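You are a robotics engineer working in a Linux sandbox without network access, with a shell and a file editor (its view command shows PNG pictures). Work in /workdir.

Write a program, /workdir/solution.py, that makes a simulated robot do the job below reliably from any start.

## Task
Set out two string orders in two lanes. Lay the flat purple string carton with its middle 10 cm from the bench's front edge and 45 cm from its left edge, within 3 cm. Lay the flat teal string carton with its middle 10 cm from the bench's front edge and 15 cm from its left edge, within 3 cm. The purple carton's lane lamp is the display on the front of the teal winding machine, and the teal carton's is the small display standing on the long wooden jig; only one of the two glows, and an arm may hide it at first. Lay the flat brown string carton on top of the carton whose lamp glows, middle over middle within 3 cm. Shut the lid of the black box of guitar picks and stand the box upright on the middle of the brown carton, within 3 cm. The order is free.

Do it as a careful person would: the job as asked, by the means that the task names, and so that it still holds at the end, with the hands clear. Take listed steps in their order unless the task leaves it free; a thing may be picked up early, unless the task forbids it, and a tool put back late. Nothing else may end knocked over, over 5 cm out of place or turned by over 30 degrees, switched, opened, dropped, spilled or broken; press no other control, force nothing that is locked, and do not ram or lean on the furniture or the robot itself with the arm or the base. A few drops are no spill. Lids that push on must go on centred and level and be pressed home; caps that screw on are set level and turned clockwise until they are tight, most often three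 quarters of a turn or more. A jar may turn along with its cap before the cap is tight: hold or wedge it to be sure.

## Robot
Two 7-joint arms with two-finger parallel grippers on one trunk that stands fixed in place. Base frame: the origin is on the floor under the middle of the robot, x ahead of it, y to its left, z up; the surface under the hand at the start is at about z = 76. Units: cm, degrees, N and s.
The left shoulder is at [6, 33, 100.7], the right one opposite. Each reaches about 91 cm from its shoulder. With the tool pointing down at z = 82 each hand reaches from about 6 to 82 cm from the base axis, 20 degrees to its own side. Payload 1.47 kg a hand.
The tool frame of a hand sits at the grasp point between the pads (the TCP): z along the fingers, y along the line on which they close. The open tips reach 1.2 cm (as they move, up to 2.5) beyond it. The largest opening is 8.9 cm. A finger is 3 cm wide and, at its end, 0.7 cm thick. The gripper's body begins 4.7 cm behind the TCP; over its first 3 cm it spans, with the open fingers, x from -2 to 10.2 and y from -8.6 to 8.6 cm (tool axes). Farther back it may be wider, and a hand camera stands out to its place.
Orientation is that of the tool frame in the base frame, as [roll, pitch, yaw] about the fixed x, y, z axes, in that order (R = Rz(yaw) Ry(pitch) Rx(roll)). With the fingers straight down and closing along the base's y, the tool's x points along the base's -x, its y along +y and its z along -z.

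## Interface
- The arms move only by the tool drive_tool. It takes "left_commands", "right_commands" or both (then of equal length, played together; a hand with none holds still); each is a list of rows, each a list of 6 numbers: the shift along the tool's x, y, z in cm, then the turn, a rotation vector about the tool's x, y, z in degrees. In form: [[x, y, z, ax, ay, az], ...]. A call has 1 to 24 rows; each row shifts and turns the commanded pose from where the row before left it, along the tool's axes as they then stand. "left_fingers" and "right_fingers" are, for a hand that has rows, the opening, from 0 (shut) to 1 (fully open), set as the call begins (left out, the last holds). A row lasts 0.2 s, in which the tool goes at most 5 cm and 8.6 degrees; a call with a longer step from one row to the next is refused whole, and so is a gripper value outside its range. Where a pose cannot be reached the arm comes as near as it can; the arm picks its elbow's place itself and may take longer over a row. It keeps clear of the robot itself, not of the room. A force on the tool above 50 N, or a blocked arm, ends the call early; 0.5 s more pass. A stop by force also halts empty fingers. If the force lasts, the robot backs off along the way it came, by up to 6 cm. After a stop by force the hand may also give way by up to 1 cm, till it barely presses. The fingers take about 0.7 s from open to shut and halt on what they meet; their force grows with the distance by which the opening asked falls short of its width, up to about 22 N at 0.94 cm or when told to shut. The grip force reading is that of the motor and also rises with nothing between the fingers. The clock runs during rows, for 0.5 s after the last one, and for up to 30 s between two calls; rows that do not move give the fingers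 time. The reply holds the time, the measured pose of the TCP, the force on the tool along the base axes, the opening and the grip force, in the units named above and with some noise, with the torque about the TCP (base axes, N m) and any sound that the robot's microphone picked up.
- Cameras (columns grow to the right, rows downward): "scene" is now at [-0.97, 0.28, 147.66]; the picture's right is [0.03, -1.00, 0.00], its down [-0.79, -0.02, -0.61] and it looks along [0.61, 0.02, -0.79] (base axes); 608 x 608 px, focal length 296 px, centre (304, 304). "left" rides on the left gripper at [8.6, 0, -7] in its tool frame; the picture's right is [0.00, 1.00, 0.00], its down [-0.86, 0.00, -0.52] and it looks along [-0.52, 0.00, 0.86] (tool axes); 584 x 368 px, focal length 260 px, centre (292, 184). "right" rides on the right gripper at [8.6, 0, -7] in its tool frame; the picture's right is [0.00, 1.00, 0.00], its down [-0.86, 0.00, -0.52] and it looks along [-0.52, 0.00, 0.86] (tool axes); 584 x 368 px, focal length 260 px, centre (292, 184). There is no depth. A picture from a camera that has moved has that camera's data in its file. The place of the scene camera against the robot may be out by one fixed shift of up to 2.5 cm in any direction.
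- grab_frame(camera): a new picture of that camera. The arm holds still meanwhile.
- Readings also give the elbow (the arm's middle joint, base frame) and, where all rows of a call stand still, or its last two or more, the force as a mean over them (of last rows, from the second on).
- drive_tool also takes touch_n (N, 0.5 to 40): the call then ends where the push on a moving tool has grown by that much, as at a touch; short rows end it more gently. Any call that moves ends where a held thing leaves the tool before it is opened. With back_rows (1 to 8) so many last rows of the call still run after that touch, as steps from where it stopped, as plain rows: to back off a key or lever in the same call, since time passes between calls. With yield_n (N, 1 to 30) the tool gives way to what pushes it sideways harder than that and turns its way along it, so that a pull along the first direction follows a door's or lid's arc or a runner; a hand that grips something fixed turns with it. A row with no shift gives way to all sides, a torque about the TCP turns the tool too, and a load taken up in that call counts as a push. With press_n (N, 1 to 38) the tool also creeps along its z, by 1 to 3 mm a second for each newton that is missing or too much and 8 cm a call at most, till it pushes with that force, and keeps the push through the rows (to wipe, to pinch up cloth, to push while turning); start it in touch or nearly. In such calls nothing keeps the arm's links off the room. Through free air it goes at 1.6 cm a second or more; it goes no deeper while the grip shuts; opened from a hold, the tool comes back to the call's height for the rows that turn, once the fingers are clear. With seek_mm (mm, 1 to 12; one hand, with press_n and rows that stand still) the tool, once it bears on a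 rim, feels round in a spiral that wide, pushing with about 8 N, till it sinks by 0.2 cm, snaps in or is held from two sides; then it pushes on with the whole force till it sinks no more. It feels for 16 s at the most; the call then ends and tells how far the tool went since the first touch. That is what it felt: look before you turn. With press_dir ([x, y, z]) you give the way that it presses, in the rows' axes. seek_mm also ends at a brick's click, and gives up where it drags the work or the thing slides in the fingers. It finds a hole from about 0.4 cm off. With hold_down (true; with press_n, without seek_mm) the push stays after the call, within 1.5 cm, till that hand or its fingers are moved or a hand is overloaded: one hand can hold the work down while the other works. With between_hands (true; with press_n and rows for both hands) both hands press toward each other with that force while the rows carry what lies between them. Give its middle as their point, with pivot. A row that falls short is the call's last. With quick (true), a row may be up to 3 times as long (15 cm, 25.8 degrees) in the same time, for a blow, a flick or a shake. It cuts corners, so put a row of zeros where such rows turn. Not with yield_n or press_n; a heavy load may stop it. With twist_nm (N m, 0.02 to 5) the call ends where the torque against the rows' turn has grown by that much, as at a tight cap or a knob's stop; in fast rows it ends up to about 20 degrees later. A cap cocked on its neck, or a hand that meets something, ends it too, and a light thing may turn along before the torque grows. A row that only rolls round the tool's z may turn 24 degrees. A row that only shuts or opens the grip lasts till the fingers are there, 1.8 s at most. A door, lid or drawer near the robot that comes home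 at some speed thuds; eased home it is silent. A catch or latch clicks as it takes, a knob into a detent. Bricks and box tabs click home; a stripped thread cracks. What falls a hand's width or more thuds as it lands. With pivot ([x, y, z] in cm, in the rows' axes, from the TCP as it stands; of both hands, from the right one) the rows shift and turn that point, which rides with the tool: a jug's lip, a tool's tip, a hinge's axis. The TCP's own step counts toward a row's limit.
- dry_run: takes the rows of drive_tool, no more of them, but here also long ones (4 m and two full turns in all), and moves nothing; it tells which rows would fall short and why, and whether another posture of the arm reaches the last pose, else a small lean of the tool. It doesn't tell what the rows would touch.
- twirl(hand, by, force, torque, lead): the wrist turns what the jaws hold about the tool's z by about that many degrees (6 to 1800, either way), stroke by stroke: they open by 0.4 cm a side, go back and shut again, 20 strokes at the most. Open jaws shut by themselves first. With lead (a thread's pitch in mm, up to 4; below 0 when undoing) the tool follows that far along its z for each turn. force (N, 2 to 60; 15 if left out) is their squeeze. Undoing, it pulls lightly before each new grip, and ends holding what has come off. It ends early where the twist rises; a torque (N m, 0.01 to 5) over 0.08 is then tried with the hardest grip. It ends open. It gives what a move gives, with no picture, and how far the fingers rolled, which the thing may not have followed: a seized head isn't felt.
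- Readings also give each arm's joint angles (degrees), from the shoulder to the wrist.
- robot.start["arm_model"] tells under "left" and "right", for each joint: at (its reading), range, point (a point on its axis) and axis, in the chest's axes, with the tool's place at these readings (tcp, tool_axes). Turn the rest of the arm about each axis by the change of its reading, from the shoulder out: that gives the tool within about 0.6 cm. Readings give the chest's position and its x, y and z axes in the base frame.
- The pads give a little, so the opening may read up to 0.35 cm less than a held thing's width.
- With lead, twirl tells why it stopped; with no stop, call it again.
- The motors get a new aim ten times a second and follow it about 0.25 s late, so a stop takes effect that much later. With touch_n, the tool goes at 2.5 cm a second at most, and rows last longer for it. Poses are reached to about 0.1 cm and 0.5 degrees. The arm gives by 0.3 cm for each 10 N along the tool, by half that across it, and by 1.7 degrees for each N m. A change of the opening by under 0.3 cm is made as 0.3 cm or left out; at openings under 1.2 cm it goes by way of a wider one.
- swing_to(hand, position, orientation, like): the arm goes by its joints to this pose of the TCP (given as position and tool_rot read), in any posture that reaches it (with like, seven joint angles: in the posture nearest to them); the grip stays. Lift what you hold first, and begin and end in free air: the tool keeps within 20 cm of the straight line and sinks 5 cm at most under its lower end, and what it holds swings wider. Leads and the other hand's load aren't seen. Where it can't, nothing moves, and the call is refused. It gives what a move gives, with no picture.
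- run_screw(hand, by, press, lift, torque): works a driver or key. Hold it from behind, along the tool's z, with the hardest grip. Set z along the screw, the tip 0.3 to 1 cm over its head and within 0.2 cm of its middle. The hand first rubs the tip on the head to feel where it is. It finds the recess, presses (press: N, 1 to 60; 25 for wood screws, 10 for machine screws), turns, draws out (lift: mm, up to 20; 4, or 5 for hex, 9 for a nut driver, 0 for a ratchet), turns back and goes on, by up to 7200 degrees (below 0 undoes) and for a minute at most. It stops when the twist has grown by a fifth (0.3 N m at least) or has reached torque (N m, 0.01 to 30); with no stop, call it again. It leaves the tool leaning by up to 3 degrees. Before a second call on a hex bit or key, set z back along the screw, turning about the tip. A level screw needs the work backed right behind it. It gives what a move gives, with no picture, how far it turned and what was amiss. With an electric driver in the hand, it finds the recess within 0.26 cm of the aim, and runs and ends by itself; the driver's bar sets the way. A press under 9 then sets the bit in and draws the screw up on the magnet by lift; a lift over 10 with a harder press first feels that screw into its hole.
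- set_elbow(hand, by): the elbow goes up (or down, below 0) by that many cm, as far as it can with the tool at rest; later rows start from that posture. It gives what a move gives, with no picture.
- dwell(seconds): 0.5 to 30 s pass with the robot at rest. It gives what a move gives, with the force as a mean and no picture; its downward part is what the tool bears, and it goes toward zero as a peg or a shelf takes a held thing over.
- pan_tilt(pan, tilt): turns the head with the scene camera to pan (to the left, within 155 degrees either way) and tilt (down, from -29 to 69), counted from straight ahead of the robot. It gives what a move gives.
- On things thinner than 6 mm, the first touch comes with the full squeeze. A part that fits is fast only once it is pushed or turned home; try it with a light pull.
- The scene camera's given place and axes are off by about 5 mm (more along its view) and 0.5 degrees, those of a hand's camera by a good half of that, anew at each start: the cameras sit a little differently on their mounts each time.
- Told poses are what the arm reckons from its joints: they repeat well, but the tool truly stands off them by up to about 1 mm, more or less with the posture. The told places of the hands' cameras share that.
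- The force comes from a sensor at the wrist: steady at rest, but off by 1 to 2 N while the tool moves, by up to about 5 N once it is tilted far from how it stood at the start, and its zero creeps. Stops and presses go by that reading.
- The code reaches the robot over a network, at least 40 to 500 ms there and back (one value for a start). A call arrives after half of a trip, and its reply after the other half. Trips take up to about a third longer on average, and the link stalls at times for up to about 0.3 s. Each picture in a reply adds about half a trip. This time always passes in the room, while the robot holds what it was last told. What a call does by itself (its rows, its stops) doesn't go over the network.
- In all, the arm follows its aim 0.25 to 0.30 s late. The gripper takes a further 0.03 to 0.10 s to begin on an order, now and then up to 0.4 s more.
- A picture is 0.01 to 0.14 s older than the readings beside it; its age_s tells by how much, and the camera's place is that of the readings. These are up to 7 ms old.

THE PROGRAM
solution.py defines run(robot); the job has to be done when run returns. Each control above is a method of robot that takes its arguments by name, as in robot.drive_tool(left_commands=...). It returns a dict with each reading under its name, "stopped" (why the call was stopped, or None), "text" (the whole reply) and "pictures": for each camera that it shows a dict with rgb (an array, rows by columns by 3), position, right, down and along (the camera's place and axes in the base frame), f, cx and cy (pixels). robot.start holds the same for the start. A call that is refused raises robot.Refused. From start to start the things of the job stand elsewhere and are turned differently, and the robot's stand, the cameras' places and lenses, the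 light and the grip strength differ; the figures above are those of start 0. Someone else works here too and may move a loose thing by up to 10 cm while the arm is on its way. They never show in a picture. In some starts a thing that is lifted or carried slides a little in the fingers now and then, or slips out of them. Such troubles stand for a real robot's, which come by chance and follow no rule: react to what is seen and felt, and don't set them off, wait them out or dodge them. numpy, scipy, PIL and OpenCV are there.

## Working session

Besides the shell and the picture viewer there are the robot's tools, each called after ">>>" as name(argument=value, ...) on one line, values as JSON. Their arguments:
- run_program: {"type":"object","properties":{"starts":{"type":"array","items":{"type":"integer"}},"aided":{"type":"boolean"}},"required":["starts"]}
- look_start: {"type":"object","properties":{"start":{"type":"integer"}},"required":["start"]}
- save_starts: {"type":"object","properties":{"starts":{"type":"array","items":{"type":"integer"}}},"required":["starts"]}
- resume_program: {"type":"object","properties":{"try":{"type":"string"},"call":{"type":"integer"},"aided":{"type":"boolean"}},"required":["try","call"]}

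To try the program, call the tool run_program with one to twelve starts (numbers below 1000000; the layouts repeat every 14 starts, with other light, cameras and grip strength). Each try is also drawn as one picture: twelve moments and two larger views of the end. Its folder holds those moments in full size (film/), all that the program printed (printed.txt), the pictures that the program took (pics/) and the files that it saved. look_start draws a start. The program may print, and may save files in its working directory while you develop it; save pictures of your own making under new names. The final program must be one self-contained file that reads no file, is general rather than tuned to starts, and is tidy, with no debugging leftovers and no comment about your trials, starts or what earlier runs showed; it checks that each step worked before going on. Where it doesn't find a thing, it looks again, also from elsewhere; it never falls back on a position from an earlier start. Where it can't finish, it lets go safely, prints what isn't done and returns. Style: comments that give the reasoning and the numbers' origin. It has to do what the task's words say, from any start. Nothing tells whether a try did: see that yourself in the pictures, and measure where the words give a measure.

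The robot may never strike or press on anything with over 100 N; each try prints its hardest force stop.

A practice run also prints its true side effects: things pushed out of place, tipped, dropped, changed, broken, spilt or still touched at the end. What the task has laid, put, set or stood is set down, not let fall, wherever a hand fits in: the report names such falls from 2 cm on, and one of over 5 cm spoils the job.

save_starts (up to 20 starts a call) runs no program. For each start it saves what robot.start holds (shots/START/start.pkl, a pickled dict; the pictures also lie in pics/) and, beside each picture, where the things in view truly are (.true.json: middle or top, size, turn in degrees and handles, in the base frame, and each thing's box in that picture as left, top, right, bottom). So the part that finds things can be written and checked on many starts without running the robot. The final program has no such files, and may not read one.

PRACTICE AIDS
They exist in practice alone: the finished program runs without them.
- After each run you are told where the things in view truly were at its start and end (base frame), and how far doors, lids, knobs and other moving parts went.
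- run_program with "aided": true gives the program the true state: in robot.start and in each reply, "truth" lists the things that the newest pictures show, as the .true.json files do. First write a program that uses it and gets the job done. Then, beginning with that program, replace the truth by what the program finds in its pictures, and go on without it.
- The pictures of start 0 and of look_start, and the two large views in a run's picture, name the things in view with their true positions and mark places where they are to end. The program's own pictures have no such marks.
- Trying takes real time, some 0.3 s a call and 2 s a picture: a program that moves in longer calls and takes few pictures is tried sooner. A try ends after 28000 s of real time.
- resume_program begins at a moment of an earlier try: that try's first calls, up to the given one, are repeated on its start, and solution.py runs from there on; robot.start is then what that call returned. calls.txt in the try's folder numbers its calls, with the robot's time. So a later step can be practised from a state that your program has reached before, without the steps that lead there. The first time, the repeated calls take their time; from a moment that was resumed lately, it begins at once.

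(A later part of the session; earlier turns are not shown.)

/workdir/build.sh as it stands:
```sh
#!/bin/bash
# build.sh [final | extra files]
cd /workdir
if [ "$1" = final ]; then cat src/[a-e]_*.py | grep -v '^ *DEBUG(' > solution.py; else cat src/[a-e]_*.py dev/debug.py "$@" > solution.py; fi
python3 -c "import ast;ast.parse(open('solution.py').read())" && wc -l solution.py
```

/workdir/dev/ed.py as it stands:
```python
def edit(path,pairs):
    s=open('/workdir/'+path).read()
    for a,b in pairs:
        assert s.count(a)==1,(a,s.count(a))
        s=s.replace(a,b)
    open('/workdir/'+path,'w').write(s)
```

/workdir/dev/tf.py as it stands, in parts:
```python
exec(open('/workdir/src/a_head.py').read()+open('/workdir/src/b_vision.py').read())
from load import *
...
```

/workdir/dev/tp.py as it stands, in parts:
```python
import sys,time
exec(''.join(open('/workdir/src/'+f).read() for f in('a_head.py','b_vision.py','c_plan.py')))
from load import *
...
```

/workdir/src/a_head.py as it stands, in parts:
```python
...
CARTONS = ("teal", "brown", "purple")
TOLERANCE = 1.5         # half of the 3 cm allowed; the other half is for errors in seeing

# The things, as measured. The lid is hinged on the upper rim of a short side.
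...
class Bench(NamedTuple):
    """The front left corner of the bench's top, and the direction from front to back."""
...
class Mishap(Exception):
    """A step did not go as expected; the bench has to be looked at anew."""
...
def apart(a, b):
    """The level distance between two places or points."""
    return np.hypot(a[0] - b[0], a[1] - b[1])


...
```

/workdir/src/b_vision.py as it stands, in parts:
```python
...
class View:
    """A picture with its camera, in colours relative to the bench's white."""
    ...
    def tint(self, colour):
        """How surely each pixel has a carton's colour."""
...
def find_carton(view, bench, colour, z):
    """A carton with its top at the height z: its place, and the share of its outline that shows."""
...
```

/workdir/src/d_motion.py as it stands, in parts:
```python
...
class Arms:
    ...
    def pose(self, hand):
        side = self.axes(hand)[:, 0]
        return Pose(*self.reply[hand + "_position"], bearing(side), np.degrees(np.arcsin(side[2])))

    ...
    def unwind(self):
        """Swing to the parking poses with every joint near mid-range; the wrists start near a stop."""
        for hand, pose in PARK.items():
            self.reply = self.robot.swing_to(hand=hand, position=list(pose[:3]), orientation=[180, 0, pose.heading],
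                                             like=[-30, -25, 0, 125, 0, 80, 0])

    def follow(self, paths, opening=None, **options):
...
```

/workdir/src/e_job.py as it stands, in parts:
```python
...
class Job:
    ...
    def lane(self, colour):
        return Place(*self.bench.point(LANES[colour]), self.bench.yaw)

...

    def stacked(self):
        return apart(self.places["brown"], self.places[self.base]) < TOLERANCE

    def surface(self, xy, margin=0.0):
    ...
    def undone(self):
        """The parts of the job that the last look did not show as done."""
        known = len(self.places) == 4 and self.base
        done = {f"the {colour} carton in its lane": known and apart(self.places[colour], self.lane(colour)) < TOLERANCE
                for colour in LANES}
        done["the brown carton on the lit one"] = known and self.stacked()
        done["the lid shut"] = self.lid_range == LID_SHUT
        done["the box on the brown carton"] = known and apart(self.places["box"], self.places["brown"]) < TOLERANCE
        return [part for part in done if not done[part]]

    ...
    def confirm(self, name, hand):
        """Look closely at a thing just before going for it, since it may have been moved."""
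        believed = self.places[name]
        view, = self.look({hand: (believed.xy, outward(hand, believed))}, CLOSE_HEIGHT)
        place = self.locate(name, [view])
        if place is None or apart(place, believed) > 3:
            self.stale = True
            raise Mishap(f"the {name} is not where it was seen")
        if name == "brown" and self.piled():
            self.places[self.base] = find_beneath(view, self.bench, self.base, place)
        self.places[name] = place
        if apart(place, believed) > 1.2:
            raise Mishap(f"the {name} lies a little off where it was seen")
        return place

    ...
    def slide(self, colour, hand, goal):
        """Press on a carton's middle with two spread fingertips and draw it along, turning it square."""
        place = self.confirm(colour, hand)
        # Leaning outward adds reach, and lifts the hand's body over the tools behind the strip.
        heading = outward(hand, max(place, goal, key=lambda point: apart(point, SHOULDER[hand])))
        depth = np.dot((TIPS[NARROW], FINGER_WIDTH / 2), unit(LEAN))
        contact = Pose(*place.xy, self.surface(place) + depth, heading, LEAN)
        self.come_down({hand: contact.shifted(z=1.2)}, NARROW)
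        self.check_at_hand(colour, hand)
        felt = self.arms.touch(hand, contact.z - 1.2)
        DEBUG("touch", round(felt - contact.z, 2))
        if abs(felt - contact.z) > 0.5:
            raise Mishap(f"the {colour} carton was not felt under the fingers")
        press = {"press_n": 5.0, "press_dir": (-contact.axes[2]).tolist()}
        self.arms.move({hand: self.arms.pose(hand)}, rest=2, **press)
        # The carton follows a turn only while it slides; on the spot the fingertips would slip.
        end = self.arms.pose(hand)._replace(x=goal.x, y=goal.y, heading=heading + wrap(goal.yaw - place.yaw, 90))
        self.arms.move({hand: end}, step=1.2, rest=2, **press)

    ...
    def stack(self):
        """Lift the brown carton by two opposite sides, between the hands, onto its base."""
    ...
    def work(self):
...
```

```bash
cd /workdir/dev; python3 - <<'EOF'
from ed import edit
edit('src/a_head.py',[('''TOLERANCE = 1.5         # half of the 3 cm allowed; the other half is for errors in seeing
''','''# Of the 3 cm allowed, 1 cm is kept for errors in seeing. A thing is put right when it is
# farther off than TOLERANCE but passes in the end up to ACCEPTED, so noise undoes no work.
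TOLERANCE, ACCEPTED = 1.5, 2.0
''')])
edit('src/d_motion.py',[('''            self.reply = self.robot.swing_to(hand=hand, position=list(pose[:3]), orientation=[180, 0, pose.heading],
                                             like=[-30, -25, 0, 125, 0, 80, 0])
''','''            goal = {"hand": hand, "position": list(pose[:3]), "orientation": [180, 0, pose.heading]}
            try:
                self.reply = self.robot.swing_to(like=[-30, -25, 0, 125, 0, 80, 0], **goal)
            except self.robot.Refused:
                self.reply = self.robot.swing_to(**goal)
''')])
edit('src/e_job.py',[('''    def stacked(self):
        return apart(self.places["brown"], self.places[self.base]) < TOLERANCE
''','''    def stacked(self, tolerance=TOLERANCE):
        """Two cartons in one picture share the camera's error, which leaves 0.4 cm more to allow."""
        return apart(self.places["brown"], self.places[self.base]) < tolerance + 0.4
'''),
('''apart(self.places[colour], self.lane(colour)) < TOLERANCE
''','''apart(self.places[colour], self.lane(colour)) < ACCEPTED
'''),
('''known and self.stacked()
''','''known and self.stacked(ACCEPTED)
'''),
('''apart(self.places["box"], self.places["brown"]) < TOLERANCE
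''','''apart(self.places["box"], self.places["brown"]) < ACCEPTED
'''),
('"press_n": 5.0','"press_n": 7.0'),
('''            raise Mishap(f"the {name} is not where it was seen")''','''            raise Mishap(f"{name}: not where it was seen")'''),
('''            raise Mishap(f"the {name} lies a little off where it was seen")''','''            raise Mishap(f"{name}: a little off where it was seen")'''),
])
EOF
cd ..; ./build.sh
```

```text
1033 solution.py
```

>>> run_program(starts=[28,29,30,31,32,33,34,35,36,37,38,39])

```text
start 28: the program ran to its end; ended at 264 s after 119 calls; force stops 0; side effects: none; picture: runs/021_start28/film.png
truly, at the start (base frame, cm): string pack middle [62.0, 24.0, 76.4], turned -90.0 degrees; workbench top [79.6, -12.5, 76.0], turned -90.0 degrees; string pack middle [58.0, 8.7, 76.4], turned -95.0 degrees; string pack middle [49.6, -6.9, 76.4], turned -12.0 degrees; pick box lid middle [50.3, -39.3, 82.9], turned to 100.1 degrees (shut 0.0, open 110.0); pick box middle [55.6, -38.7, 77.3], turned 96.0 degrees; guitar pick middle [53.9, -37.6, 76.5], turned -162.0 degrees; guitar pick middle [57.3, -39.8, 76.5], turned 128.0 degrees; jig tuning key middle [70.8, 6.2, 77.5], turned to 0.0 degrees (shut 0.0, open 360.0); sanding block middle [75.5, -8.0, 77.4], turned -127.0 degrees; felt dauber middle [72.5, -37.5, 78.0], turned -38.0 degrees; string jig middle [75.8, 25.0, 79.3], turned -90.0 degrees
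truly, at the end (base frame, cm): string pack middle [51.2, 35.5, 76.4], turned -86.0 degrees; workbench top [79.6, -12.5, 76.0], turned -90.0 degrees; string pack middle [51.1, 35.1, 77.2], turned -90.0 degrees; string pack middle [51.2, 4.7, 76.4], turned -1.0 degrees; pick box lid middle [51.2, 35.0, 80.7], turned to -0.0 degrees (shut 0.0, open 110.0); pick box middle [51.2, 35.0, 78.9], turned 90.0 degrees
truly, parts that move: pick box lid turns from 0 (shut) to 110 (open) degrees: 100.1 at the start, -0 to 100.1 on the way, -0 at the end; jig tuning key turns from 0 (shut) to 360 (open) degrees: 0 at the start, 0 to 0 on the way, 0 at the end; polisher switch turns from -11 (shut) to 11 (open) degrees: -11 at the start, -11 to -11 on the way, -11 at the end; speed dial turns from 0 (shut) to 120 (open) degrees: 0 at the start, 0 to 0 on the way, 0 at the end; polishing wheel turns from 0 (shut) to 360 (open) degrees: 0 at the start, 0 to 0 on the way, 0 at the end; winder faceplate turns from 0 (shut) to 360 (open) degrees: 0 at the start, 0 to 0 on the way, 0 at the end
The job is done.

start 29: the program ran to its end; ended at 286 s after 140 calls; force stops 0; side effects: none; picture: runs/021_start29/film.png
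truly, at the start (base frame, cm): string pack middle [59.1, 19.6, 76.4], turned -85.0 degrees; workbench top [84.6, -12.5, 76.0], turned -90.0 degrees; string pack middle [67.0, 7.0, 76.4], turned -90.0 degrees; string pack middle [65.2, -11.8, 76.4], turned 84.0 degrees; pick box lid middle [65.4, -30.7, 82.9], turned to 100.1 degrees (shut 0.0, open 110.0); pick box middle [63.7, -35.8, 77.3], turned -19.0 degrees; guitar pick middle [62.0, -37.0, 76.5], turned 13.0 degrees; guitar pick middle [65.3, -34.8, 76.5], turned 83.0 degrees; jig tuning key middle [75.8, 6.2, 77.5], turned to 0.0 degrees (shut 0.0, open 360.0)
truly, at the end (base frame, cm): string pack middle [56.5, 35.3, 76.4], turned -84.0 degrees; workbench top [84.6, -12.5, 76.0], turned -90.0 degrees; string pack middle [56.4, 35.0, 77.2], turned -90.0 degrees; string pack middle [56.8, 4.9, 76.4], turned 90.0 degrees; pick box lid middle [57.0, 34.7, 80.7], turned to -0.0 degrees (shut 0.0, open 110.0); pick box middle [57.0, 34.7, 78.9], turned -90.0 degrees
truly, parts that move: pick box lid turns from 0 (shut) to 110 (open) degrees: 100.1 at the start, -0 to 100.1 on the way, -0 at the end; jig tuning key turns from 0 (shut) to 360 (open) degrees: 0 at the start, 0 to 0 on the way, 0 at the end; winder faceplate turns from 0 (shut) to 360 (open) degrees: 0 at the start, 0 to 0 on the way, 0 at the end; press ram slides from 0 (shut) to 27 (open) mm: 0 at the start, 0 to 0 on the way, 0 at the end
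Looking again: the teal carton has moved away from the fingers
The job is done.

start 30: the program ran to its end; ended at 278 s after 132 calls; force stops 0; side effects: none; picture: runs/021_start30/film.png
truly, at the start (base frame, cm): string pack middle [62.0, 19.0, 76.4], turned -90.0 degrees; workbench top [79.6, -17.5, 76.0], turned -90.0 degrees; string pack middle [53.5, -3.0, 76.4], turned -3.0 degrees; string pack middle [62.0, -15.0, 76.4], turned -90.0 degrees; pick box lid middle [45.7, -35.7, 82.9], turned to 100.1 degrees (shut 0.0, open 110.0); pick box middle [51.1, -36.0, 77.3], turned 87.0 degrees; guitar pick middle [49.6, -34.7, 76.5], turned -171.0 degrees; guitar pick middle [52.7, -37.4, 76.5], turned 119.0 degrees; felt dauber middle [72.5, -42.5, 78.0], turned -38.0 degrees; wax tin middle [75.0, -32.0, 77.0], turned -90.0 degrees; sanding stick middle [74.2, -22.2, 76.6], turned -12.0 degrees; polishing pad middle [76.5, -53.5, 77.3]; jack nut middle [72.5, -64.5, 78.0], turned -118.0 degrees; sanding block middle [75.5, -13.0, 77.4], turned -127.0 degrees; jack test block middle [72.5, -64.5, 77.1], turned -118.0 degrees; guitar pickup middle [84.5, -46.5, 76.9], turned -121.0 degrees
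truly, at the end (base frame, cm): string pack middle [51.2, 29.0, 76.4], turned -91.0 degrees; workbench top [79.6, -17.5, 76.0], turned -90.0 degrees; string pack middle [51.0, 29.2, 77.2], turned -1.0 degrees; string pack middle [50.8, 0.1, 76.4], turned -90.0 degrees; pick box lid middle [51.1, 29.2, 80.7], turned to -0.0 degrees (shut 0.0, open 110.0); pick box middle [51.1, 29.2, 78.9], turned 90.0 degrees
truly, parts that move: pick box lid turns from 0 (shut) to 110 (open) degrees: 100.1 at the start, -0 to 100.1 on the way, -0 at the end; jig tuning key turns from 0 (shut) to 360 (open) degrees: 0 at the start, 0 to 0 on the way, 0 at the end; speed dial turns from 0 (shut) to 120 (open) degrees: 0 at the start, 0 to 0 on the way, 0 at the end; polishing wheel turns from 0 (shut) to 360 (open) degrees: 0 at the start, 0 to 0 on the way, 0 at the end; winder faceplate turns from 0 (shut) to 360 (open) degrees: 0 at the start, 0 to 0 on the way, 0 at the end
The job is done.

start 31: the program ran to its end; ended at 278 s after 131 calls; force stops 0; side effects: none; picture: runs/021_start31/film.png
truly, at the start (base frame, cm): string pack middle [68.2, 21.7, 76.4], turned -5.0 degrees; workbench top [84.6, -12.5, 76.0], turned -90.0 degrees; string pack middle [67.0, 7.0, 76.4], turned -90.0 degrees; string pack middle [70.2, -8.3, 76.4], turned -1.0 degrees; pick box lid middle [49.6, -35.6, 82.9], turned to 100.1 degrees (shut 0.0, open 110.0); pick box middle [51.8, -40.5, 77.3], turned 24.0 degrees; guitar pick middle [51.3, -42.5, 76.5], turned 56.0 degrees; kitchen scale middle [91.0, 73.0, 96.9], turned -90.0 degrees
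truly, at the end (base frame, cm): string pack middle [56.6, 34.4, 76.4], turned 0.0 degrees; workbench top [84.6, -12.5, 76.0], turned -90.0 degrees; string pack middle [56.4, 34.9, 77.2], turned -90.0 degrees; string pack middle [56.1, 5.8, 76.4], turned 0.0 degrees; pick box lid middle [56.2, 35.2, 80.7], turned to -0.0 degrees (shut 0.0, open 110.0); pick box middle [56.1, 35.2, 78.9], turned 89.0 degrees
truly, parts that move: pick box lid turns from 0 (shut) to 110 (open) degrees: 100.1 at the start, -0 to 100.1 on the way, -0 at the end; jig tuning key turns from 0 (shut) to 360 (open) degrees: 0 at the start, 0 to 0 on the way, 0 at the end; polisher switch turns from -11 (shut) to 11 (open) degrees: -11 at the start, -11 to -11 on the way, -11 at the end; winder faceplate turns from 0 (shut) to 360 (open) degrees: 0 at the start, 0 to 0 on the way, 0 at the end; polishing wheel turns from 0 (shut) to 360 (open) degrees: 0 at the start, 0 to 0 on the way, 0 at the end; press ram slides from 0 (shut) to 27 (open) mm: 0 at the start, 0 to 0 on the way, 0 at the end
The job is done.

start 32: the program ran to its end; ended at 243 s after 124 calls; force stops 0; side effects: none; picture: runs/021_start32/film.png
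truly, at the start (base frame, cm): string pack middle [57.0, 24.0, 76.4], turned -90.0 degrees; workbench top [74.6, -12.5, 76.0], turned -90.0 degrees; string pack middle [55.9, 8.0, 76.4], turned 89.0 degrees; string pack middle [57.0, -10.0, 76.4], turned -90.0 degrees; pick box lid middle [49.8, -44.2, 82.9], turned to 100.1 degrees (shut 0.0, open 110.0); pick box middle [45.4, -41.1, 77.3], turned -126.0 degrees; guitar pick middle [44.8, -39.1, 76.5], turned -94.0 degrees; guitar pick middle [45.9, -43.0, 76.5], turned -24.0 degrees; jig tuning key middle [65.8, 6.2, 77.5], turned to 0.0 degrees (shut 0.0, open 360.0); felt dauber middle [67.5, -37.5, 78.0], turned -38.0 degrees; wax tin middle [70.0, -27.0, 77.0], turned -90.0 degrees; string jig middle [70.8, 25.0, 79.3], turned -90.0 degrees; sanding stick middle [69.2, -17.2, 76.6], turned -12.0 degrees; polishing pad middle [71.5, -48.5, 77.3]; sanding block middle [70.5, -8.0, 77.4], turned -127.0 degrees; jack test block middle [67.5, -59.5, 77.1], turned -118.0 degrees
truly, at the end (base frame, cm): string pack middle [46.0, 35.1, 76.4], turned -91.0 degrees; workbench top [74.6, -12.5, 76.0], turned -90.0 degrees; string pack middle [46.1, 35.0, 77.2], turned 89.0 degrees; string pack middle [45.4, 5.1, 76.4], turned -90.0 degrees; pick box lid middle [46.5, 34.9, 80.7], turned to -0.0 degrees (shut 0.0, open 110.0); pick box middle [46.5, 34.9, 78.9], turned -90.0 degrees
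truly, parts that move: pick box lid turns from 0 (shut) to 110 (open) degrees: 100.1 at the start, -0 to 100.1 on the way, -0 at the end; jig tuning key turns from 0 (shut) to 360 (open) degrees: 0 at the start, 0 to 0 on the way, 0 at the end; speed dial turns from 0 (shut) to 120 (open) degrees: 0 at the start, 0 to 0 on the way, 0 at the end; polishing wheel turns from 0 (shut) to 360 (open) degrees: 0 at the start, 0 to 0 on the way, 0 at the end
The job is done.

start 33: the program ran to its end; ended at 266 s after 137 calls; force stops 0; side effects: none; picture: runs/021_start33/film.png
truly, at the start (base frame, cm): string pack middle [56.9, 24.4, 76.4], turned -95.0 degrees; workbench top [79.6, -7.5, 76.0], turned -90.0 degrees; string pack middle [62.0, 12.0, 76.4], turned -90.0 degrees; string pack middle [45.7, -8.4, 76.4], turned 87.0 degrees; pick box lid middle [56.4, -49.3, 82.9], turned to 100.1 degrees (shut 0.0, open 110.0); pick box middle [57.4, -44.0, 77.3], turned 170.0 degrees; jig tuning key middle [70.8, 11.2, 77.5], turned to 0.0 degrees (shut 0.0, open 360.0); sanding block middle [75.5, -3.0, 77.4], turned -127.0 degrees; sanding stick middle [74.2, -12.2, 76.6], turned -12.0 degrees; guitar pick middle [58.9, -42.6, 76.5], turned -158.0 degrees; guitar pick middle [55.9, -45.3, 76.5], turned -88.0 degrees
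truly, at the end (base frame, cm): string pack middle [51.3, 40.2, 76.4], turned -91.0 degrees; workbench top [79.6, -7.5, 76.0], turned -90.0 degrees; string pack middle [51.2, 40.1, 77.2], turned -90.0 degrees; string pack middle [51.1, 10.2, 76.4], turned 90.0 degrees; pick box lid middle [51.4, 39.9, 80.7], turned to -0.0 degrees (shut 0.0, open 110.0); pick box middle [51.5, 39.9, 78.9], turned -90.0 degrees
truly, parts that move: pick box lid turns from 0 (shut) to 110 (open) degrees: 100.1 at the start, -0 to 100.1 on the way, -0 at the end; jig tuning key turns from 0 (shut) to 360 (open) degrees: 0 at the start, 0 to 0 on the way, 0 at the end; polisher switch turns from -11 (shut) to 11 (open) degrees: -11 at the start, -11 to -11 on the way, -11 at the end; winder faceplate turns from 0 (shut) to 360 (open) degrees: 0 at the start, 0 to 0 on the way, 0 at the end
Looking again: brown: a little off where it was seen
The job is done.

start 34: the program ran to its end; ended at 328 s after 153 calls; force stops 0; side effects: none; picture: runs/021_start34/film.png
truly, at the start (base frame, cm): string pack middle [63.1, 29.8, 76.4], turned -88.0 degrees; workbench top [79.6, -7.5, 76.0], turned -90.0 degrees; string pack middle [60.0, 11.9, 76.4], turned 87.0 degrees; string pack middle [60.8, -1.7, 76.4], turned 2.0 degrees; pick box lid middle [59.8, -24.9, 82.9], turned to 100.1 degrees (shut 0.0, open 110.0); pick box middle [55.3, -22.1, 77.3], turned -122.0 degrees; guitar pick middle [54.6, -20.2, 76.5], turned -90.0 degrees; guitar pick middle [55.9, -24.0, 76.5], turned -20.0 degrees; wax tin middle [75.0, -22.0, 77.0], turned -90.0 degrees; sanding stick middle [74.2, -12.2, 76.6], turned -12.0 degrees; felt dauber middle [72.5, -32.5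, 78.0], turned -38.0 degrees
truly, at the end (base frame, cm): string pack middle [51.3, 39.5, 76.4], turned -90.0 degrees; workbench top [79.6, -7.5, 76.0], turned -90.0 degrees; string pack middle [51.3, 39.7, 77.2], turned 89.0 degrees; string pack middle [51.1, 9.7, 76.4], turned 1.0 degrees; pick box lid middle [51.1, 40.0, 80.7], turned to -0.0 degrees (shut 0.0, open 110.0); pick box middle [51.2, 40.0, 78.9], turned -90.0 degrees
truly, parts that move: pick box lid turns from 0 (shut) to 110 (open) degrees: 100.1 at the start, -0 to 100.1 on the way, -0 at the end; jig tuning key turns from 0 (shut) to 360 (open) degrees: 0 at the start, 0 to 0 on the way, 0 at the end; polisher switch turns from -11 (shut) to 11 (open) degrees: -11 at the start, -11 to -11 on the way, -11 at the end; speed dial turns from 0 (shut) to 120 (open) degrees: 0 at the start, 0 to 0 on the way, 0 at the end; polishing wheel turns from 0 (shut) to 360 (open) degrees: 0 at the start, 0 to 0 on the way, 0 at the end; winder faceplate turns from 0 (shut) to 360 (open) degrees: 0 at the start, 0 to 0 on the way, 0 at the end
Looking again: the purple carton has moved away from the fingers
The job is done.

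start 35: the program ran to its end; ended at 270 s after 119 calls; force stops 0; side effects: none; picture: runs/021_start35/film.png
truly, at the start (base frame, cm): string pack middle [59.8, 25.4, 76.4], turned 177.0 degrees; workbench top [74.6, -12.5, 76.0], turned -90.0 degrees; string pack middle [43.7, 9.7, 76.4], turned 92.0 degrees; string pack middle [45.4, -10.2, 76.4], turned 179.0 degrees; pick box lid middle [46.6, -38.7, 82.9], turned to 100.1 degrees (shut 0.0, open 110.0); pick box middle [48.2, -43.8, 77.3], turned 17.0 degrees; jig tuning key middle [65.8, 6.2, 77.5], turned to 0.0 degrees (shut 0.0, open 360.0); guitar pick middle [48.9, -42.0, 76.5], turned 119.0 degrees; guitar pick middle [47.5, -45.7, 76.5], turned 49.0 degrees; sanding block middle [70.5, -8.0, 77.4], turned -127.0 degrees; string jig middle [70.8, 25.0, 79.3], turned -90.0 degrees; pickup bobbin middle [80.5, 6.0, 76.8], turned -68.0 degrees; felt dauber middle [67.5, -37.5, 78.0], turned -38.0 degrees; sanding stick middle [69.2, -17.2, 76.6], turned -12.0 degrees; pickup bobbin middle [81.7, -4.0, 76.8], turned -126.0 degrees; wax tin middle [70.0, -27.0, 77.0], turned -90.0 degrees
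truly, at the end (base frame, cm): string pack middle [46.1, 35.6, 76.4], turned 180.0 degrees; workbench top [74.6, -12.5, 76.0], turned -90.0 degrees; string pack middle [46.2, 35.3, 77.2], turned 90.0 degrees; string pack middle [46.9, 5.4, 76.4], turned 179.0 degrees; pick box lid middle [46.4, 35.2, 80.7], turned to -0.0 degrees (shut 0.0, open 110.0); pick box middle [46.4, 35.2, 78.9], turned 90.0 degrees
truly, parts that move: pick box lid turns from 0 (shut) to 110 (open) degrees: 100.1 at the start, -0 to 100.1 on the way, -0 at the end; jig tuning key turns from 0 (shut) to 360 (open) degrees: 0 at the start, 0 to 0 on the way, 0 at the end; polisher switch turns from -11 (shut) to 11 (open) degrees: -11 at the start, -11 to -11 on the way, -11 at the end; speed dial turns from 0 (shut) to 120 (open) degrees: 0 at the start, 0 to 0 on the way, 0 at the end; polishing wheel turns from 0 (shut) to 360 (open) degrees: 0 at the start, 0 to 0 on the way, 0 at the end; winder faceplate turns from 0 (shut) to 360 (open) degrees: 0 at the start, 0 to 0 on the way, 0 at the end
The job is done.

start 36: the program ran to its end; ended at 269 s after 120 calls; force stops 0; side effects: none; picture: runs/021_start36/film.png
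truly, at the start (base frame, cm): string pack middle [66.0, 21.7, 76.4], turned 179.0 degrees; workbench top [79.6, -12.5, 76.0], turned -90.0 degrees; string pack middle [52.5, 3.7, 76.4], turned -3.0 degrees; string pack middle [55.1, -21.8, 76.4], turned -178.0 degrees; pick box lid middle [50.0, -43.4, 82.9], turned to 100.1 degrees (shut 0.0, open 110.0); pick box middle [46.9, -39.0, 77.3], turned -145.0 degrees; guitar pick middle [47.0, -36.9, 76.5], turned -113.0 degrees; guitar pick middle [46.8, -41.0, 76.5], turned -43.0 degrees; jig tuning key middle [70.8, 6.2, 77.5], turned to 0.0 degrees (shut 0.0, open 360.0)
truly, at the end (base frame, cm): string pack middle [51.5, 35.3, 76.4], turned -178.0 degrees; workbench top [79.6, -12.5, 76.0], turned -90.0 degrees; string pack middle [51.3, 35.5, 77.2], turned -1.0 degrees; string pack middle [51.6, 5.5, 76.4], turned 179.0 degrees; pick box lid middle [51.4, 35.6, 80.7], turned to -0.0 degrees (shut 0.0, open 110.0); pick box middle [51.5, 35.6, 78.9], turned -90.0 degrees
truly, parts that move: pick box lid turns from 0 (shut) to 110 (open) degrees: 100.1 at the start, -0 to 100.1 on the way, -0 at the end; jig tuning key turns from 0 (shut) to 360 (open) degrees: 0 at the start, 0 to 0 on the way, 0 at the end; polisher switch turns from -11 (shut) to 11 (open) degrees: -11 at the start, -11 to -11 on the way, -11 at the end; polishing wheel turns from 0 (shut) to 360 (open) degrees: 0 at the start, 0 to 0 on the way, 0 at the end; winder faceplate turns from 0 (shut) to 360 (open) degrees: 0 at the start, 0 to 0 on the way, 0 at the end
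The job is done.

start 37: the program ran to its end; ended at 280 s after 141 calls; force stops 0; side effects: none; picture: runs/021_start37/film.png
truly, at the start (base frame, cm): string pack middle [67.0, 29.0, 76.4], turned -90.0 degrees; workbench top [84.6, -7.5, 76.0], turned -90.0 degrees; string pack middle [66.9, 13.8, 76.4], turned 177.0 degrees; string pack middle [62.9, -5.9, 76.4], turned -97.0 degrees; pick box lid middle [57.8, -17.3, 82.9], turned to 100.1 degrees (shut 0.0, open 110.0); pick box middle [52.7, -19.0, 77.3], turned -72.0 degrees; guitar pick middle [50.7, -18.3, 76.5], turned -40.0 degrees; guitar pick middle [54.5, -19.7, 76.5], turned 30.0 degrees; sanding stick middle [79.2, -12.2, 76.6], turned -12.0 degrees; wax tin middle [80.0, -22.0, 77.0], turned -90.0 degrees
truly, at the end (base frame, cm): string pack middle [56.5, 40.0, 76.4], turned -89.0 degrees; workbench top [84.6, -7.5, 76.0], turned -90.0 degrees; string pack middle [56.5, 40.0, 77.2], turned 180.0 degrees; string pack middle [56.7, 10.1, 76.4], turned -91.0 degrees; pick box lid middle [56.8, 40.1, 80.7], turned to -0.0 degrees (shut 0.0, open 110.0); pick box middle [56.9, 40.1, 78.9], turned -91.0 degrees
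truly, parts that move: pick box lid turns from 0 (shut) to 110 (open) degrees: 100.1 at the start, -0 to 100.1 on the way, -0 at the end; jig tuning key turns from 0 (shut) to 360 (open) degrees: 0 at the start, 0 to 0 on the way, 0 at the end; speed dial turns from 0 (shut) to 120 (open) degrees: 0 at the start, 0 to 0 on the way, 0 at the end; winder faceplate turns from 0 (shut) to 360 (open) degrees: 0 at the start, 0 to 0 on the way, 0 at the end; polishing wheel turns from 0 (shut) to 360 (open) degrees: 0 at the start, 0 to 0 on the way, 0 at the end
The job is done.

start 38: the program ran to its end; ended at 311 s after 142 calls; force stops 0; side effects: none; picture: runs/021_start38/film.png
truly, at the start (base frame, cm): string pack middle [48.2, 27.4, 76.4], turned 90.0 degrees; workbench top [79.6, -7.5, 76.0], turned -90.0 degrees; string pack middle [51.4, 7.7, 76.4], turned -2.0 degrees; string pack middle [54.2, -5.5, 76.4], turned -12.0 degrees; pick box lid middle [48.1, -37.5, 82.9], turned to 100.1 degrees (shut 0.0, open 110.0); pick box middle [53.5, -37.7, 77.3], turned 88.0 degrees; guitar pick middle [52.0, -36.4, 76.5], turned -170.0 degrees; guitar pick middle [55.1, -39.0, 76.5], turned 120.0 degrees; felt dauber middle [72.5, -32.5, 78.0], turned -38.0 degrees; wax tin middle [75.0, -22.0, 77.0], turned -90.0 degrees; sanding stick middle [74.2, -12.2, 76.6], turned -12.0 degrees
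truly, at the end (base frame, cm): string pack middle [51.5, 39.8, 76.4], turned 91.0 degrees; workbench top [79.6, -7.5, 76.0], turned -90.0 degrees; string pack middle [51.4, 39.5, 77.2], turned 0.0 degrees; string pack middle [51.8, 9.7, 76.4], turned 0.0 degrees; pick box lid middle [51.8, 39.1, 80.7], turned to -0.0 degrees (shut 0.0, open 110.0); pick box middle [51.8, 39.1, 78.9], turned 90.0 degrees
truly, parts that move: pick box lid turns from 0 (shut) to 110 (open) degrees: 100.1 at the start, -0 to 100.1 on the way, -0 at the end; jig tuning key turns from 0 (shut) to 360 (open) degrees: 0 at the start, 0 to 0 on the way, 0 at the end; polisher switch turns from -11 (shut) to 11 (open) degrees: -11 at the start, -11 to -11 on the way, -11 at the end; speed dial turns from 0 (shut) to 120 (open) degrees: 0 at the start, 0 to 0 on the way, 0 at the end
The job is done.

start 39: the program ran to its end; ended at 1401 s after 547 calls; force stops 0; side effects: none; picture: runs/021_start39/film.png
truly, at the start (base frame, cm): string pack middle [57.0, 24.0, 76.4], turned -90.0 degrees; workbench top [74.6, -12.5, 76.0], turned -90.0 degrees; string pack middle [59.2, 2.4, 76.4], turned -94.0 degrees; string pack middle [42.6, -10.3, 76.4], turned -104.0 degrees; pick box lid middle [62.5, -34.8, 82.9], turned to 100.1 degrees (shut 0.0, open 110.0); pick box middle [57.2, -34.5, 77.3], turned -93.0 degrees; guitar pick middle [55.6, -33.2, 76.5], turned -61.0 degrees; guitar pick middle [58.7, -35.8, 76.5], turned 9.0 degrees; jig tuning key middle [65.8, 6.2, 77.5], turned to 0.0 degrees (shut 0.0, open 360.0); string jig middle [70.8, 25.0, 79.3], turned -90.0 degrees; felt dauber middle [67.5, -37.5, 78.0], turned -38.0 degrees; wax tin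 middle [70.0, -27.0, 77.0], turned -90.0 degrees; sanding stick middle [69.2, -17.2, 76.6], turned -12.0 degrees; sanding block middle [70.5, -8.0, 77.4], turned -127.0 degrees; polishing pad middle [71.5, -48.5, 77.3]
truly, at the end (base frame, cm): string pack middle [43.6, 29.1, 76.4], turned -89.0 degrees; workbench top [74.6, -12.5, 76.0], turned -90.0 degrees; string pack middle [43.4, 28.7, 77.2], turned -94.0 degrees; string pack middle [45.8, 4.9, 76.4], turned -91.0 degrees; pick box lid middle [43.4, -63.0, 79.1], turned to -0.0 degrees (shut 0.0, open 110.0); pick box middle [43.4, -63.0, 77.3], turned -90.0 degrees
truly, parts that move: pick box lid turns from 0 (shut) to 110 (open) degrees: 100.1 at the start, -0 to 100.1 on the way, -0 at the end; jig tuning key turns from 0 (shut) to 360 (open) degrees: 0 at the start, 0 to 0 on the way, 0 at the end; speed dial turns from 0 (shut) to 120 (open) degrees: 0 at the start, 0 to 0 on the way, 0 at the end; polishing wheel turns from 0 (shut) to 360 (open) degrees: 0 at the start, 0 to 0 on the way, 0 at the end; winder faceplate turns from 0 (shut) to 360 (open) degrees: 0 at the start, 0 to 0 on the way, 0 at the end; tester switch turns from -11 (shut) to 11 (open) degrees: -11 at the start, -11 to -11 on the way, -11 at the end
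Giving up: too many steps went wrong. Not done: the teal carton in its lane; the box on the brown carton.
```

```bash
cd /workdir; grep -v span runs/021_start39/log.txt | head -50 | cut -c1-150; echo ...; tail -8 runs/021_start39/log.txt; for s in 28 29 30 31 32 33 34 35 36 37 38; do echo -n "$s: "; grep -e "set down" runs/021_start$s/log.txt | tr '\n' ' '; grep "at hand" runs/021_start$s/log.txt | cut -c9- | tr '\n' ';'; echo; done
```

```text
bench 35.81 49.96 yaw 0.23 top 75.97 teal
survey te(56.7,23.8,1) br(59.3,2.3,-4) pu(42.5,-10.3,-13) bo(57.7,-34.4,-1)
survey te(56.7,23.8,0) br(59.3,2.2,-4) pu(42.5,-10.3,-14) bo(57.3,-34.3,178)
plan tL(43,29) STACK pR(46,5) bL(46,35)
at hand teal [0.3 0. ] 0.69
touch 0.03
survey te(43.5,28.8,0) br(59.3,2.3,-4) pu(42.5,-10.3,-14) bo(57.3,-34.3,176)
plan STACK pR(46,5) bL(46,35)
at hand brown [ 0.5 -0.1] 0.41
survey te(41.2,28.6,-2) br(41.2,28.6,-2) pu(42.5,-10.2,-14) bo(57.3,-34.3,-2)
plan None
grip 7.04 None
grip 7.0 None
set down 0.35
survey te(41.2,28.5,-1) br(41.2,28.5,-1) pu(42.5,-10.3,-13) bo(57.8,-62.4,3)
plan None
grip 7.0 None
grip 7.0 None
set down -0.02
survey te(41.2,28.6,-2) br(41.2,28.6,-2) pu(42.5,-10.3,-14) bo(46.8,-62.4,0)
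plan None
grip 7.0 None
grip 7.0 None
set down 0.12
survey te(41.2,28.6,-2) br(41.2,28.6,-2) pu(42.5,-10.3,-14) bo(57.5,-51.4,5)
plan None
grip 7.0 None
grip 7.0 None
set down 0.86
survey te(41.2,28.6,-2) br(41.2,28.6,-2) pu(42.5,-10.2,-13) bo(47.7,-62.3,180)
plan None
grip 7.0 None
grip 7.0 None
set down 1.19
survey te(41.2,28.6,-2) br(41.2,28.6,-2) pu(42.5,-10.3,-14) bo(57.4,-51.4,4)
plan None
grip 7.0 None
grip 7.0 None
set down 1.58
survey te(41.2,28.6,-0) br(41.2,28.6,-0) pu(42.5,-10.3,-14) bo(47.7,-62.4,0)
plan None
grip 7.0 None
grip 7.0 None
set down 0.69
survey te(41.2,28.6,-2) br(41.2,28.6,-2) pu(42.5,-10.3,-14) bo(57.6,-51.6,5)
plan None
grip 7.0 None
grip 7.0 None
set down 0.54
survey te(41.2,28.6,-2) br(41.2,28.6,-2) pu(42.5,-10.3,-14) bo(47.7,-62.4,0)
...
grip 7.04 None
grip 7.04 None
set down 0.03
survey te(41.2,28.6,-2) br(41.2,28.6,-2) pu(45.6,4.9,0) bo(57.6,-62.3,183)
plan None
grip 7.0 None
grip 7.0 None
set down 1.34
28: set down 0.15 set down 0.09 teal [-0.1 -0. ] 0.57;brown [ 0.5 -0.2] 0.45;purple [0.1 0. ] 0.85;brown [ 0. -0.] 0.55;
29: set down 0.14 set down 0.08 teal [-7.  -1.5] 0.45;brown [-0.  -0.1] 0.74;purple [0.1 0.1] 0.8;brown [0.5 1. ] 0.52;purple [0.1 0. ] 0.86;brown [ 0.2 -0.1] 0.6;
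30: set down -0.01 set down 0.07 teal [ 0.1 -0. ] 0.74;brown [ 0.1 -0.1] 0.79;brown [-0.1 -0.2] 0.51;purple [ 0.1 -0. ] 0.69;brown [0.2 0. ] 0.56;
31: set down 0.05 set down 0.02 brown [0.3 0. ] 0.82;teal [0.3 0. ] 0.69;brown [-0.2 -0.1] 0.44;purple [ 0.1 -0. ] 0.81;brown [0.2 0.1] 0.7;
32: set down 0.04 set down 0.35 teal [-0.  0.] 0.64;brown [ 0.1 -0.2] 0.52;purple [-0.2  0. ] 0.78;brown [-1.3  0. ] 0.52;
33: set down 0.84 set down 0.0 teal [0.1 0.1] 0.61;brown [0. 0.] 0.76;brown [0.1 0.3] 0.48;purple [-0.  0.] 0.76;brown [0. 0.] 0.59;
34: set down 0.1 set down 0.08 teal [0.4 0.1] 0.68;purple [-6.6 -0.9] 0.34;purple [-0.1  0. ] 0.8;brown [ 0.6 -0.1] 0.76;brown [0.3 0.8] 0.32;brown [ 0.5 -0.2] 0.7;purple [ 0.  -0.1] 0.76;
35: set down 0.11 set down 0.06 teal [ 0.1 -0.1] 0.57;brown [-0.1  0.1] 0.46;purple [ 0.1 -0. ] 0.85;brown [ 0.1 -0.1] 0.55;
36: set down 0.65 set down 0.46 teal [-0.1 -0.2] 0.61;brown [-0.2 -0.2] 0.45;purple [-0.1 -0.1] 0.84;brown [-0.  -0.1] 0.56;
37: set down 0.06 set down 0.88 purple [0.1 0. ] 0.8;brown [-0.1  0.1] 0.61;teal [-0.1  0.1] 0.55;brown [-0.5  0.2] 0.48;brown [-0.1  0.1] 0.59;purple [0.1 0.1] 0.81;
38: set down -0.02 set down 0.35 teal [ 0.4 -0.3] 0.69;purple [-0. -0.] 0.85;teal [0.5 0.1] 0.7;brown [0.9 1. ] 0.41;purple [ 0.1 -0.1] 0.71;brown [ 0.8 -0.1] 0.55;
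```

```bash
cd /workdir; ls runs/021_start39/pics | grep png | head -32 | tr '\n' ' '
```

```text
000_left.png 000_right.png 000_scene.png 005_scene.png 007_scene.png 009_left.png 018_left.png 019_right.png 022_right.png 037_left.png 038_right.png 041_left.png 045_left.png 052_left.png 054_right.png 056_left.png 059_left.png 064_left.png 089_left.png 090_right.png 092_right.png 105_left.png 106_right.png 109_right.png 121_left.png 122_right.png 124_right.png 136_left.png 137_right.png 140_right.png 151_left.png 152_right.png 
```

```bash
cd /workdir; cat > dev/pic.py <<'EOF'
import sys,json
sys.path.insert(0,'/workdir')
import numpy as np, cv2
from PIL import Image
exec(''.join(open('/workdir/src/'+f).read() for f in ('a_head.py','b_vision.py','c_plan.py')))
def load(f):
    d=json.load(open(f.replace('.png','.json')))
    d['rgb']=np.array(Image.open(f).convert('RGB'))
    return d
def bench_of(run):
    b=open(run+'/log.txt').readline().split()
    return Bench(np.array([float(b[1]),float(b[2])]),float(b[4]),float(b[6]))
EOF
python3 - <<'EOF'
exec(open('/workdir/dev/pic.py').read())
run='runs/021_start39'; b=bench_of(run)
d=load(run+'/pics/089_left.png'); v=View(d,b.top)
print(find_carton(v,b,'brown',b.top+1.6))
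t=(np.stack([v.tint('brown')]*3,-1)*255).astype(np.uint8)
im=np.vstack([d['rgb'][:207,130:430],t[:,130:430]])
Image.fromarray(im).resize((900,1242),Image.NEAREST).save('tmp/f39.png')
EOF
```

```text
(Place(x=np.float64(41.20389221778261), y=np.float64(28.61971942161285), yaw=np.float64(-1.9749922926009802), lid=0.0), np.float64(0.725))
```

View /workdir/tmp/f39.png

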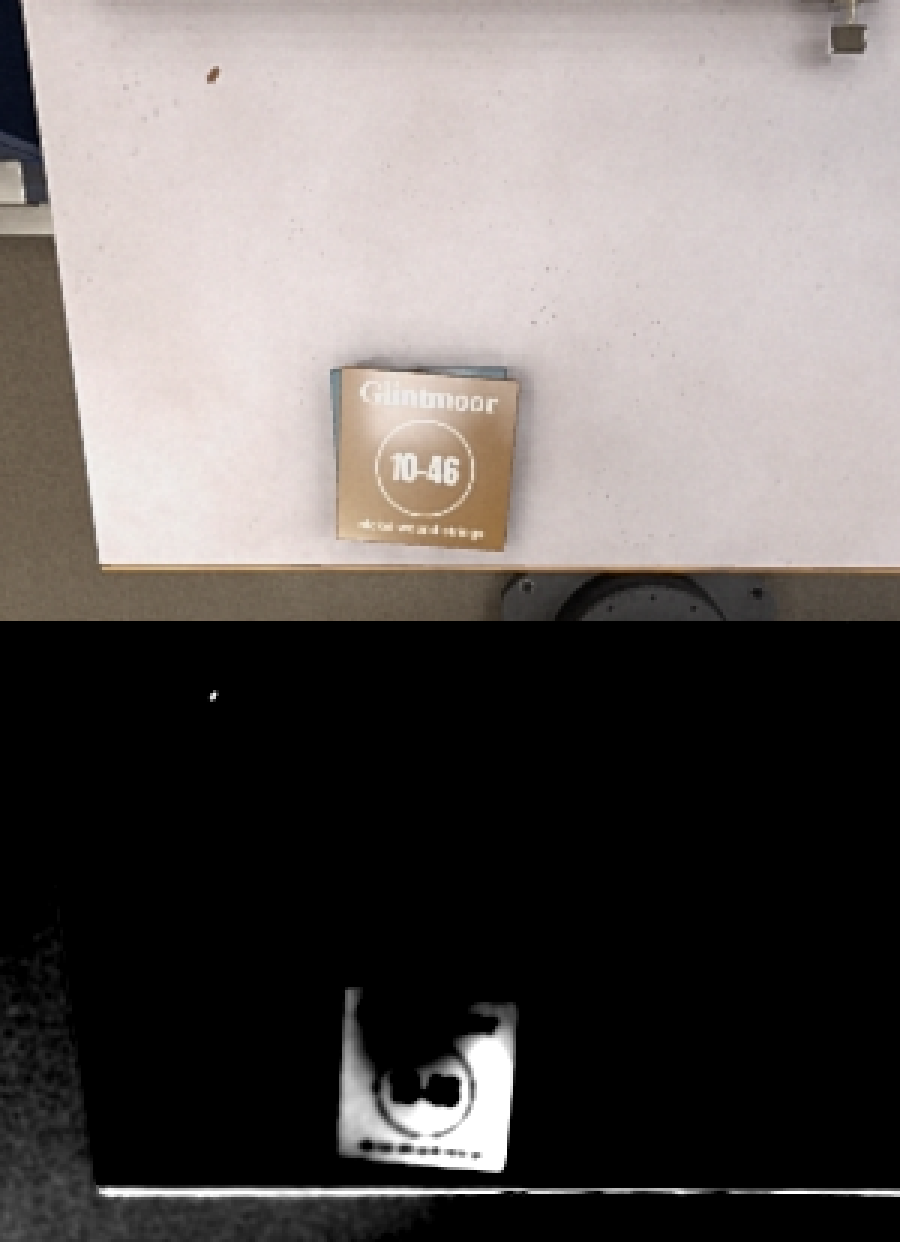

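```bash
cd /workdir; ls runs/017_start18/pics | head -12; cat runs/017_start18/pics/026_left.json | head -c 600; ls runs/017_start18
```

```text
000_left.json
000_left.png
000_right.json
000_right.png
000_scene.json
000_scene.png
005_scene.json
005_scene.png
007_scene.json
007_scene.png
009_scene.json
009_scene.png
{"position": [51.2, 25.01, 123.96], "right": [0.0082, -1.0, 0.0032], "down": [-0.9605, -0.007, 0.2781], "along": [-0.2781, -0.0053, -0.9605], "f": 259.8, "cx": 292.0, "cy": 184.0, "age_s": 0.024}calls.txt
film
film.png
log.txt
pics
printed.txt
solution.py
```

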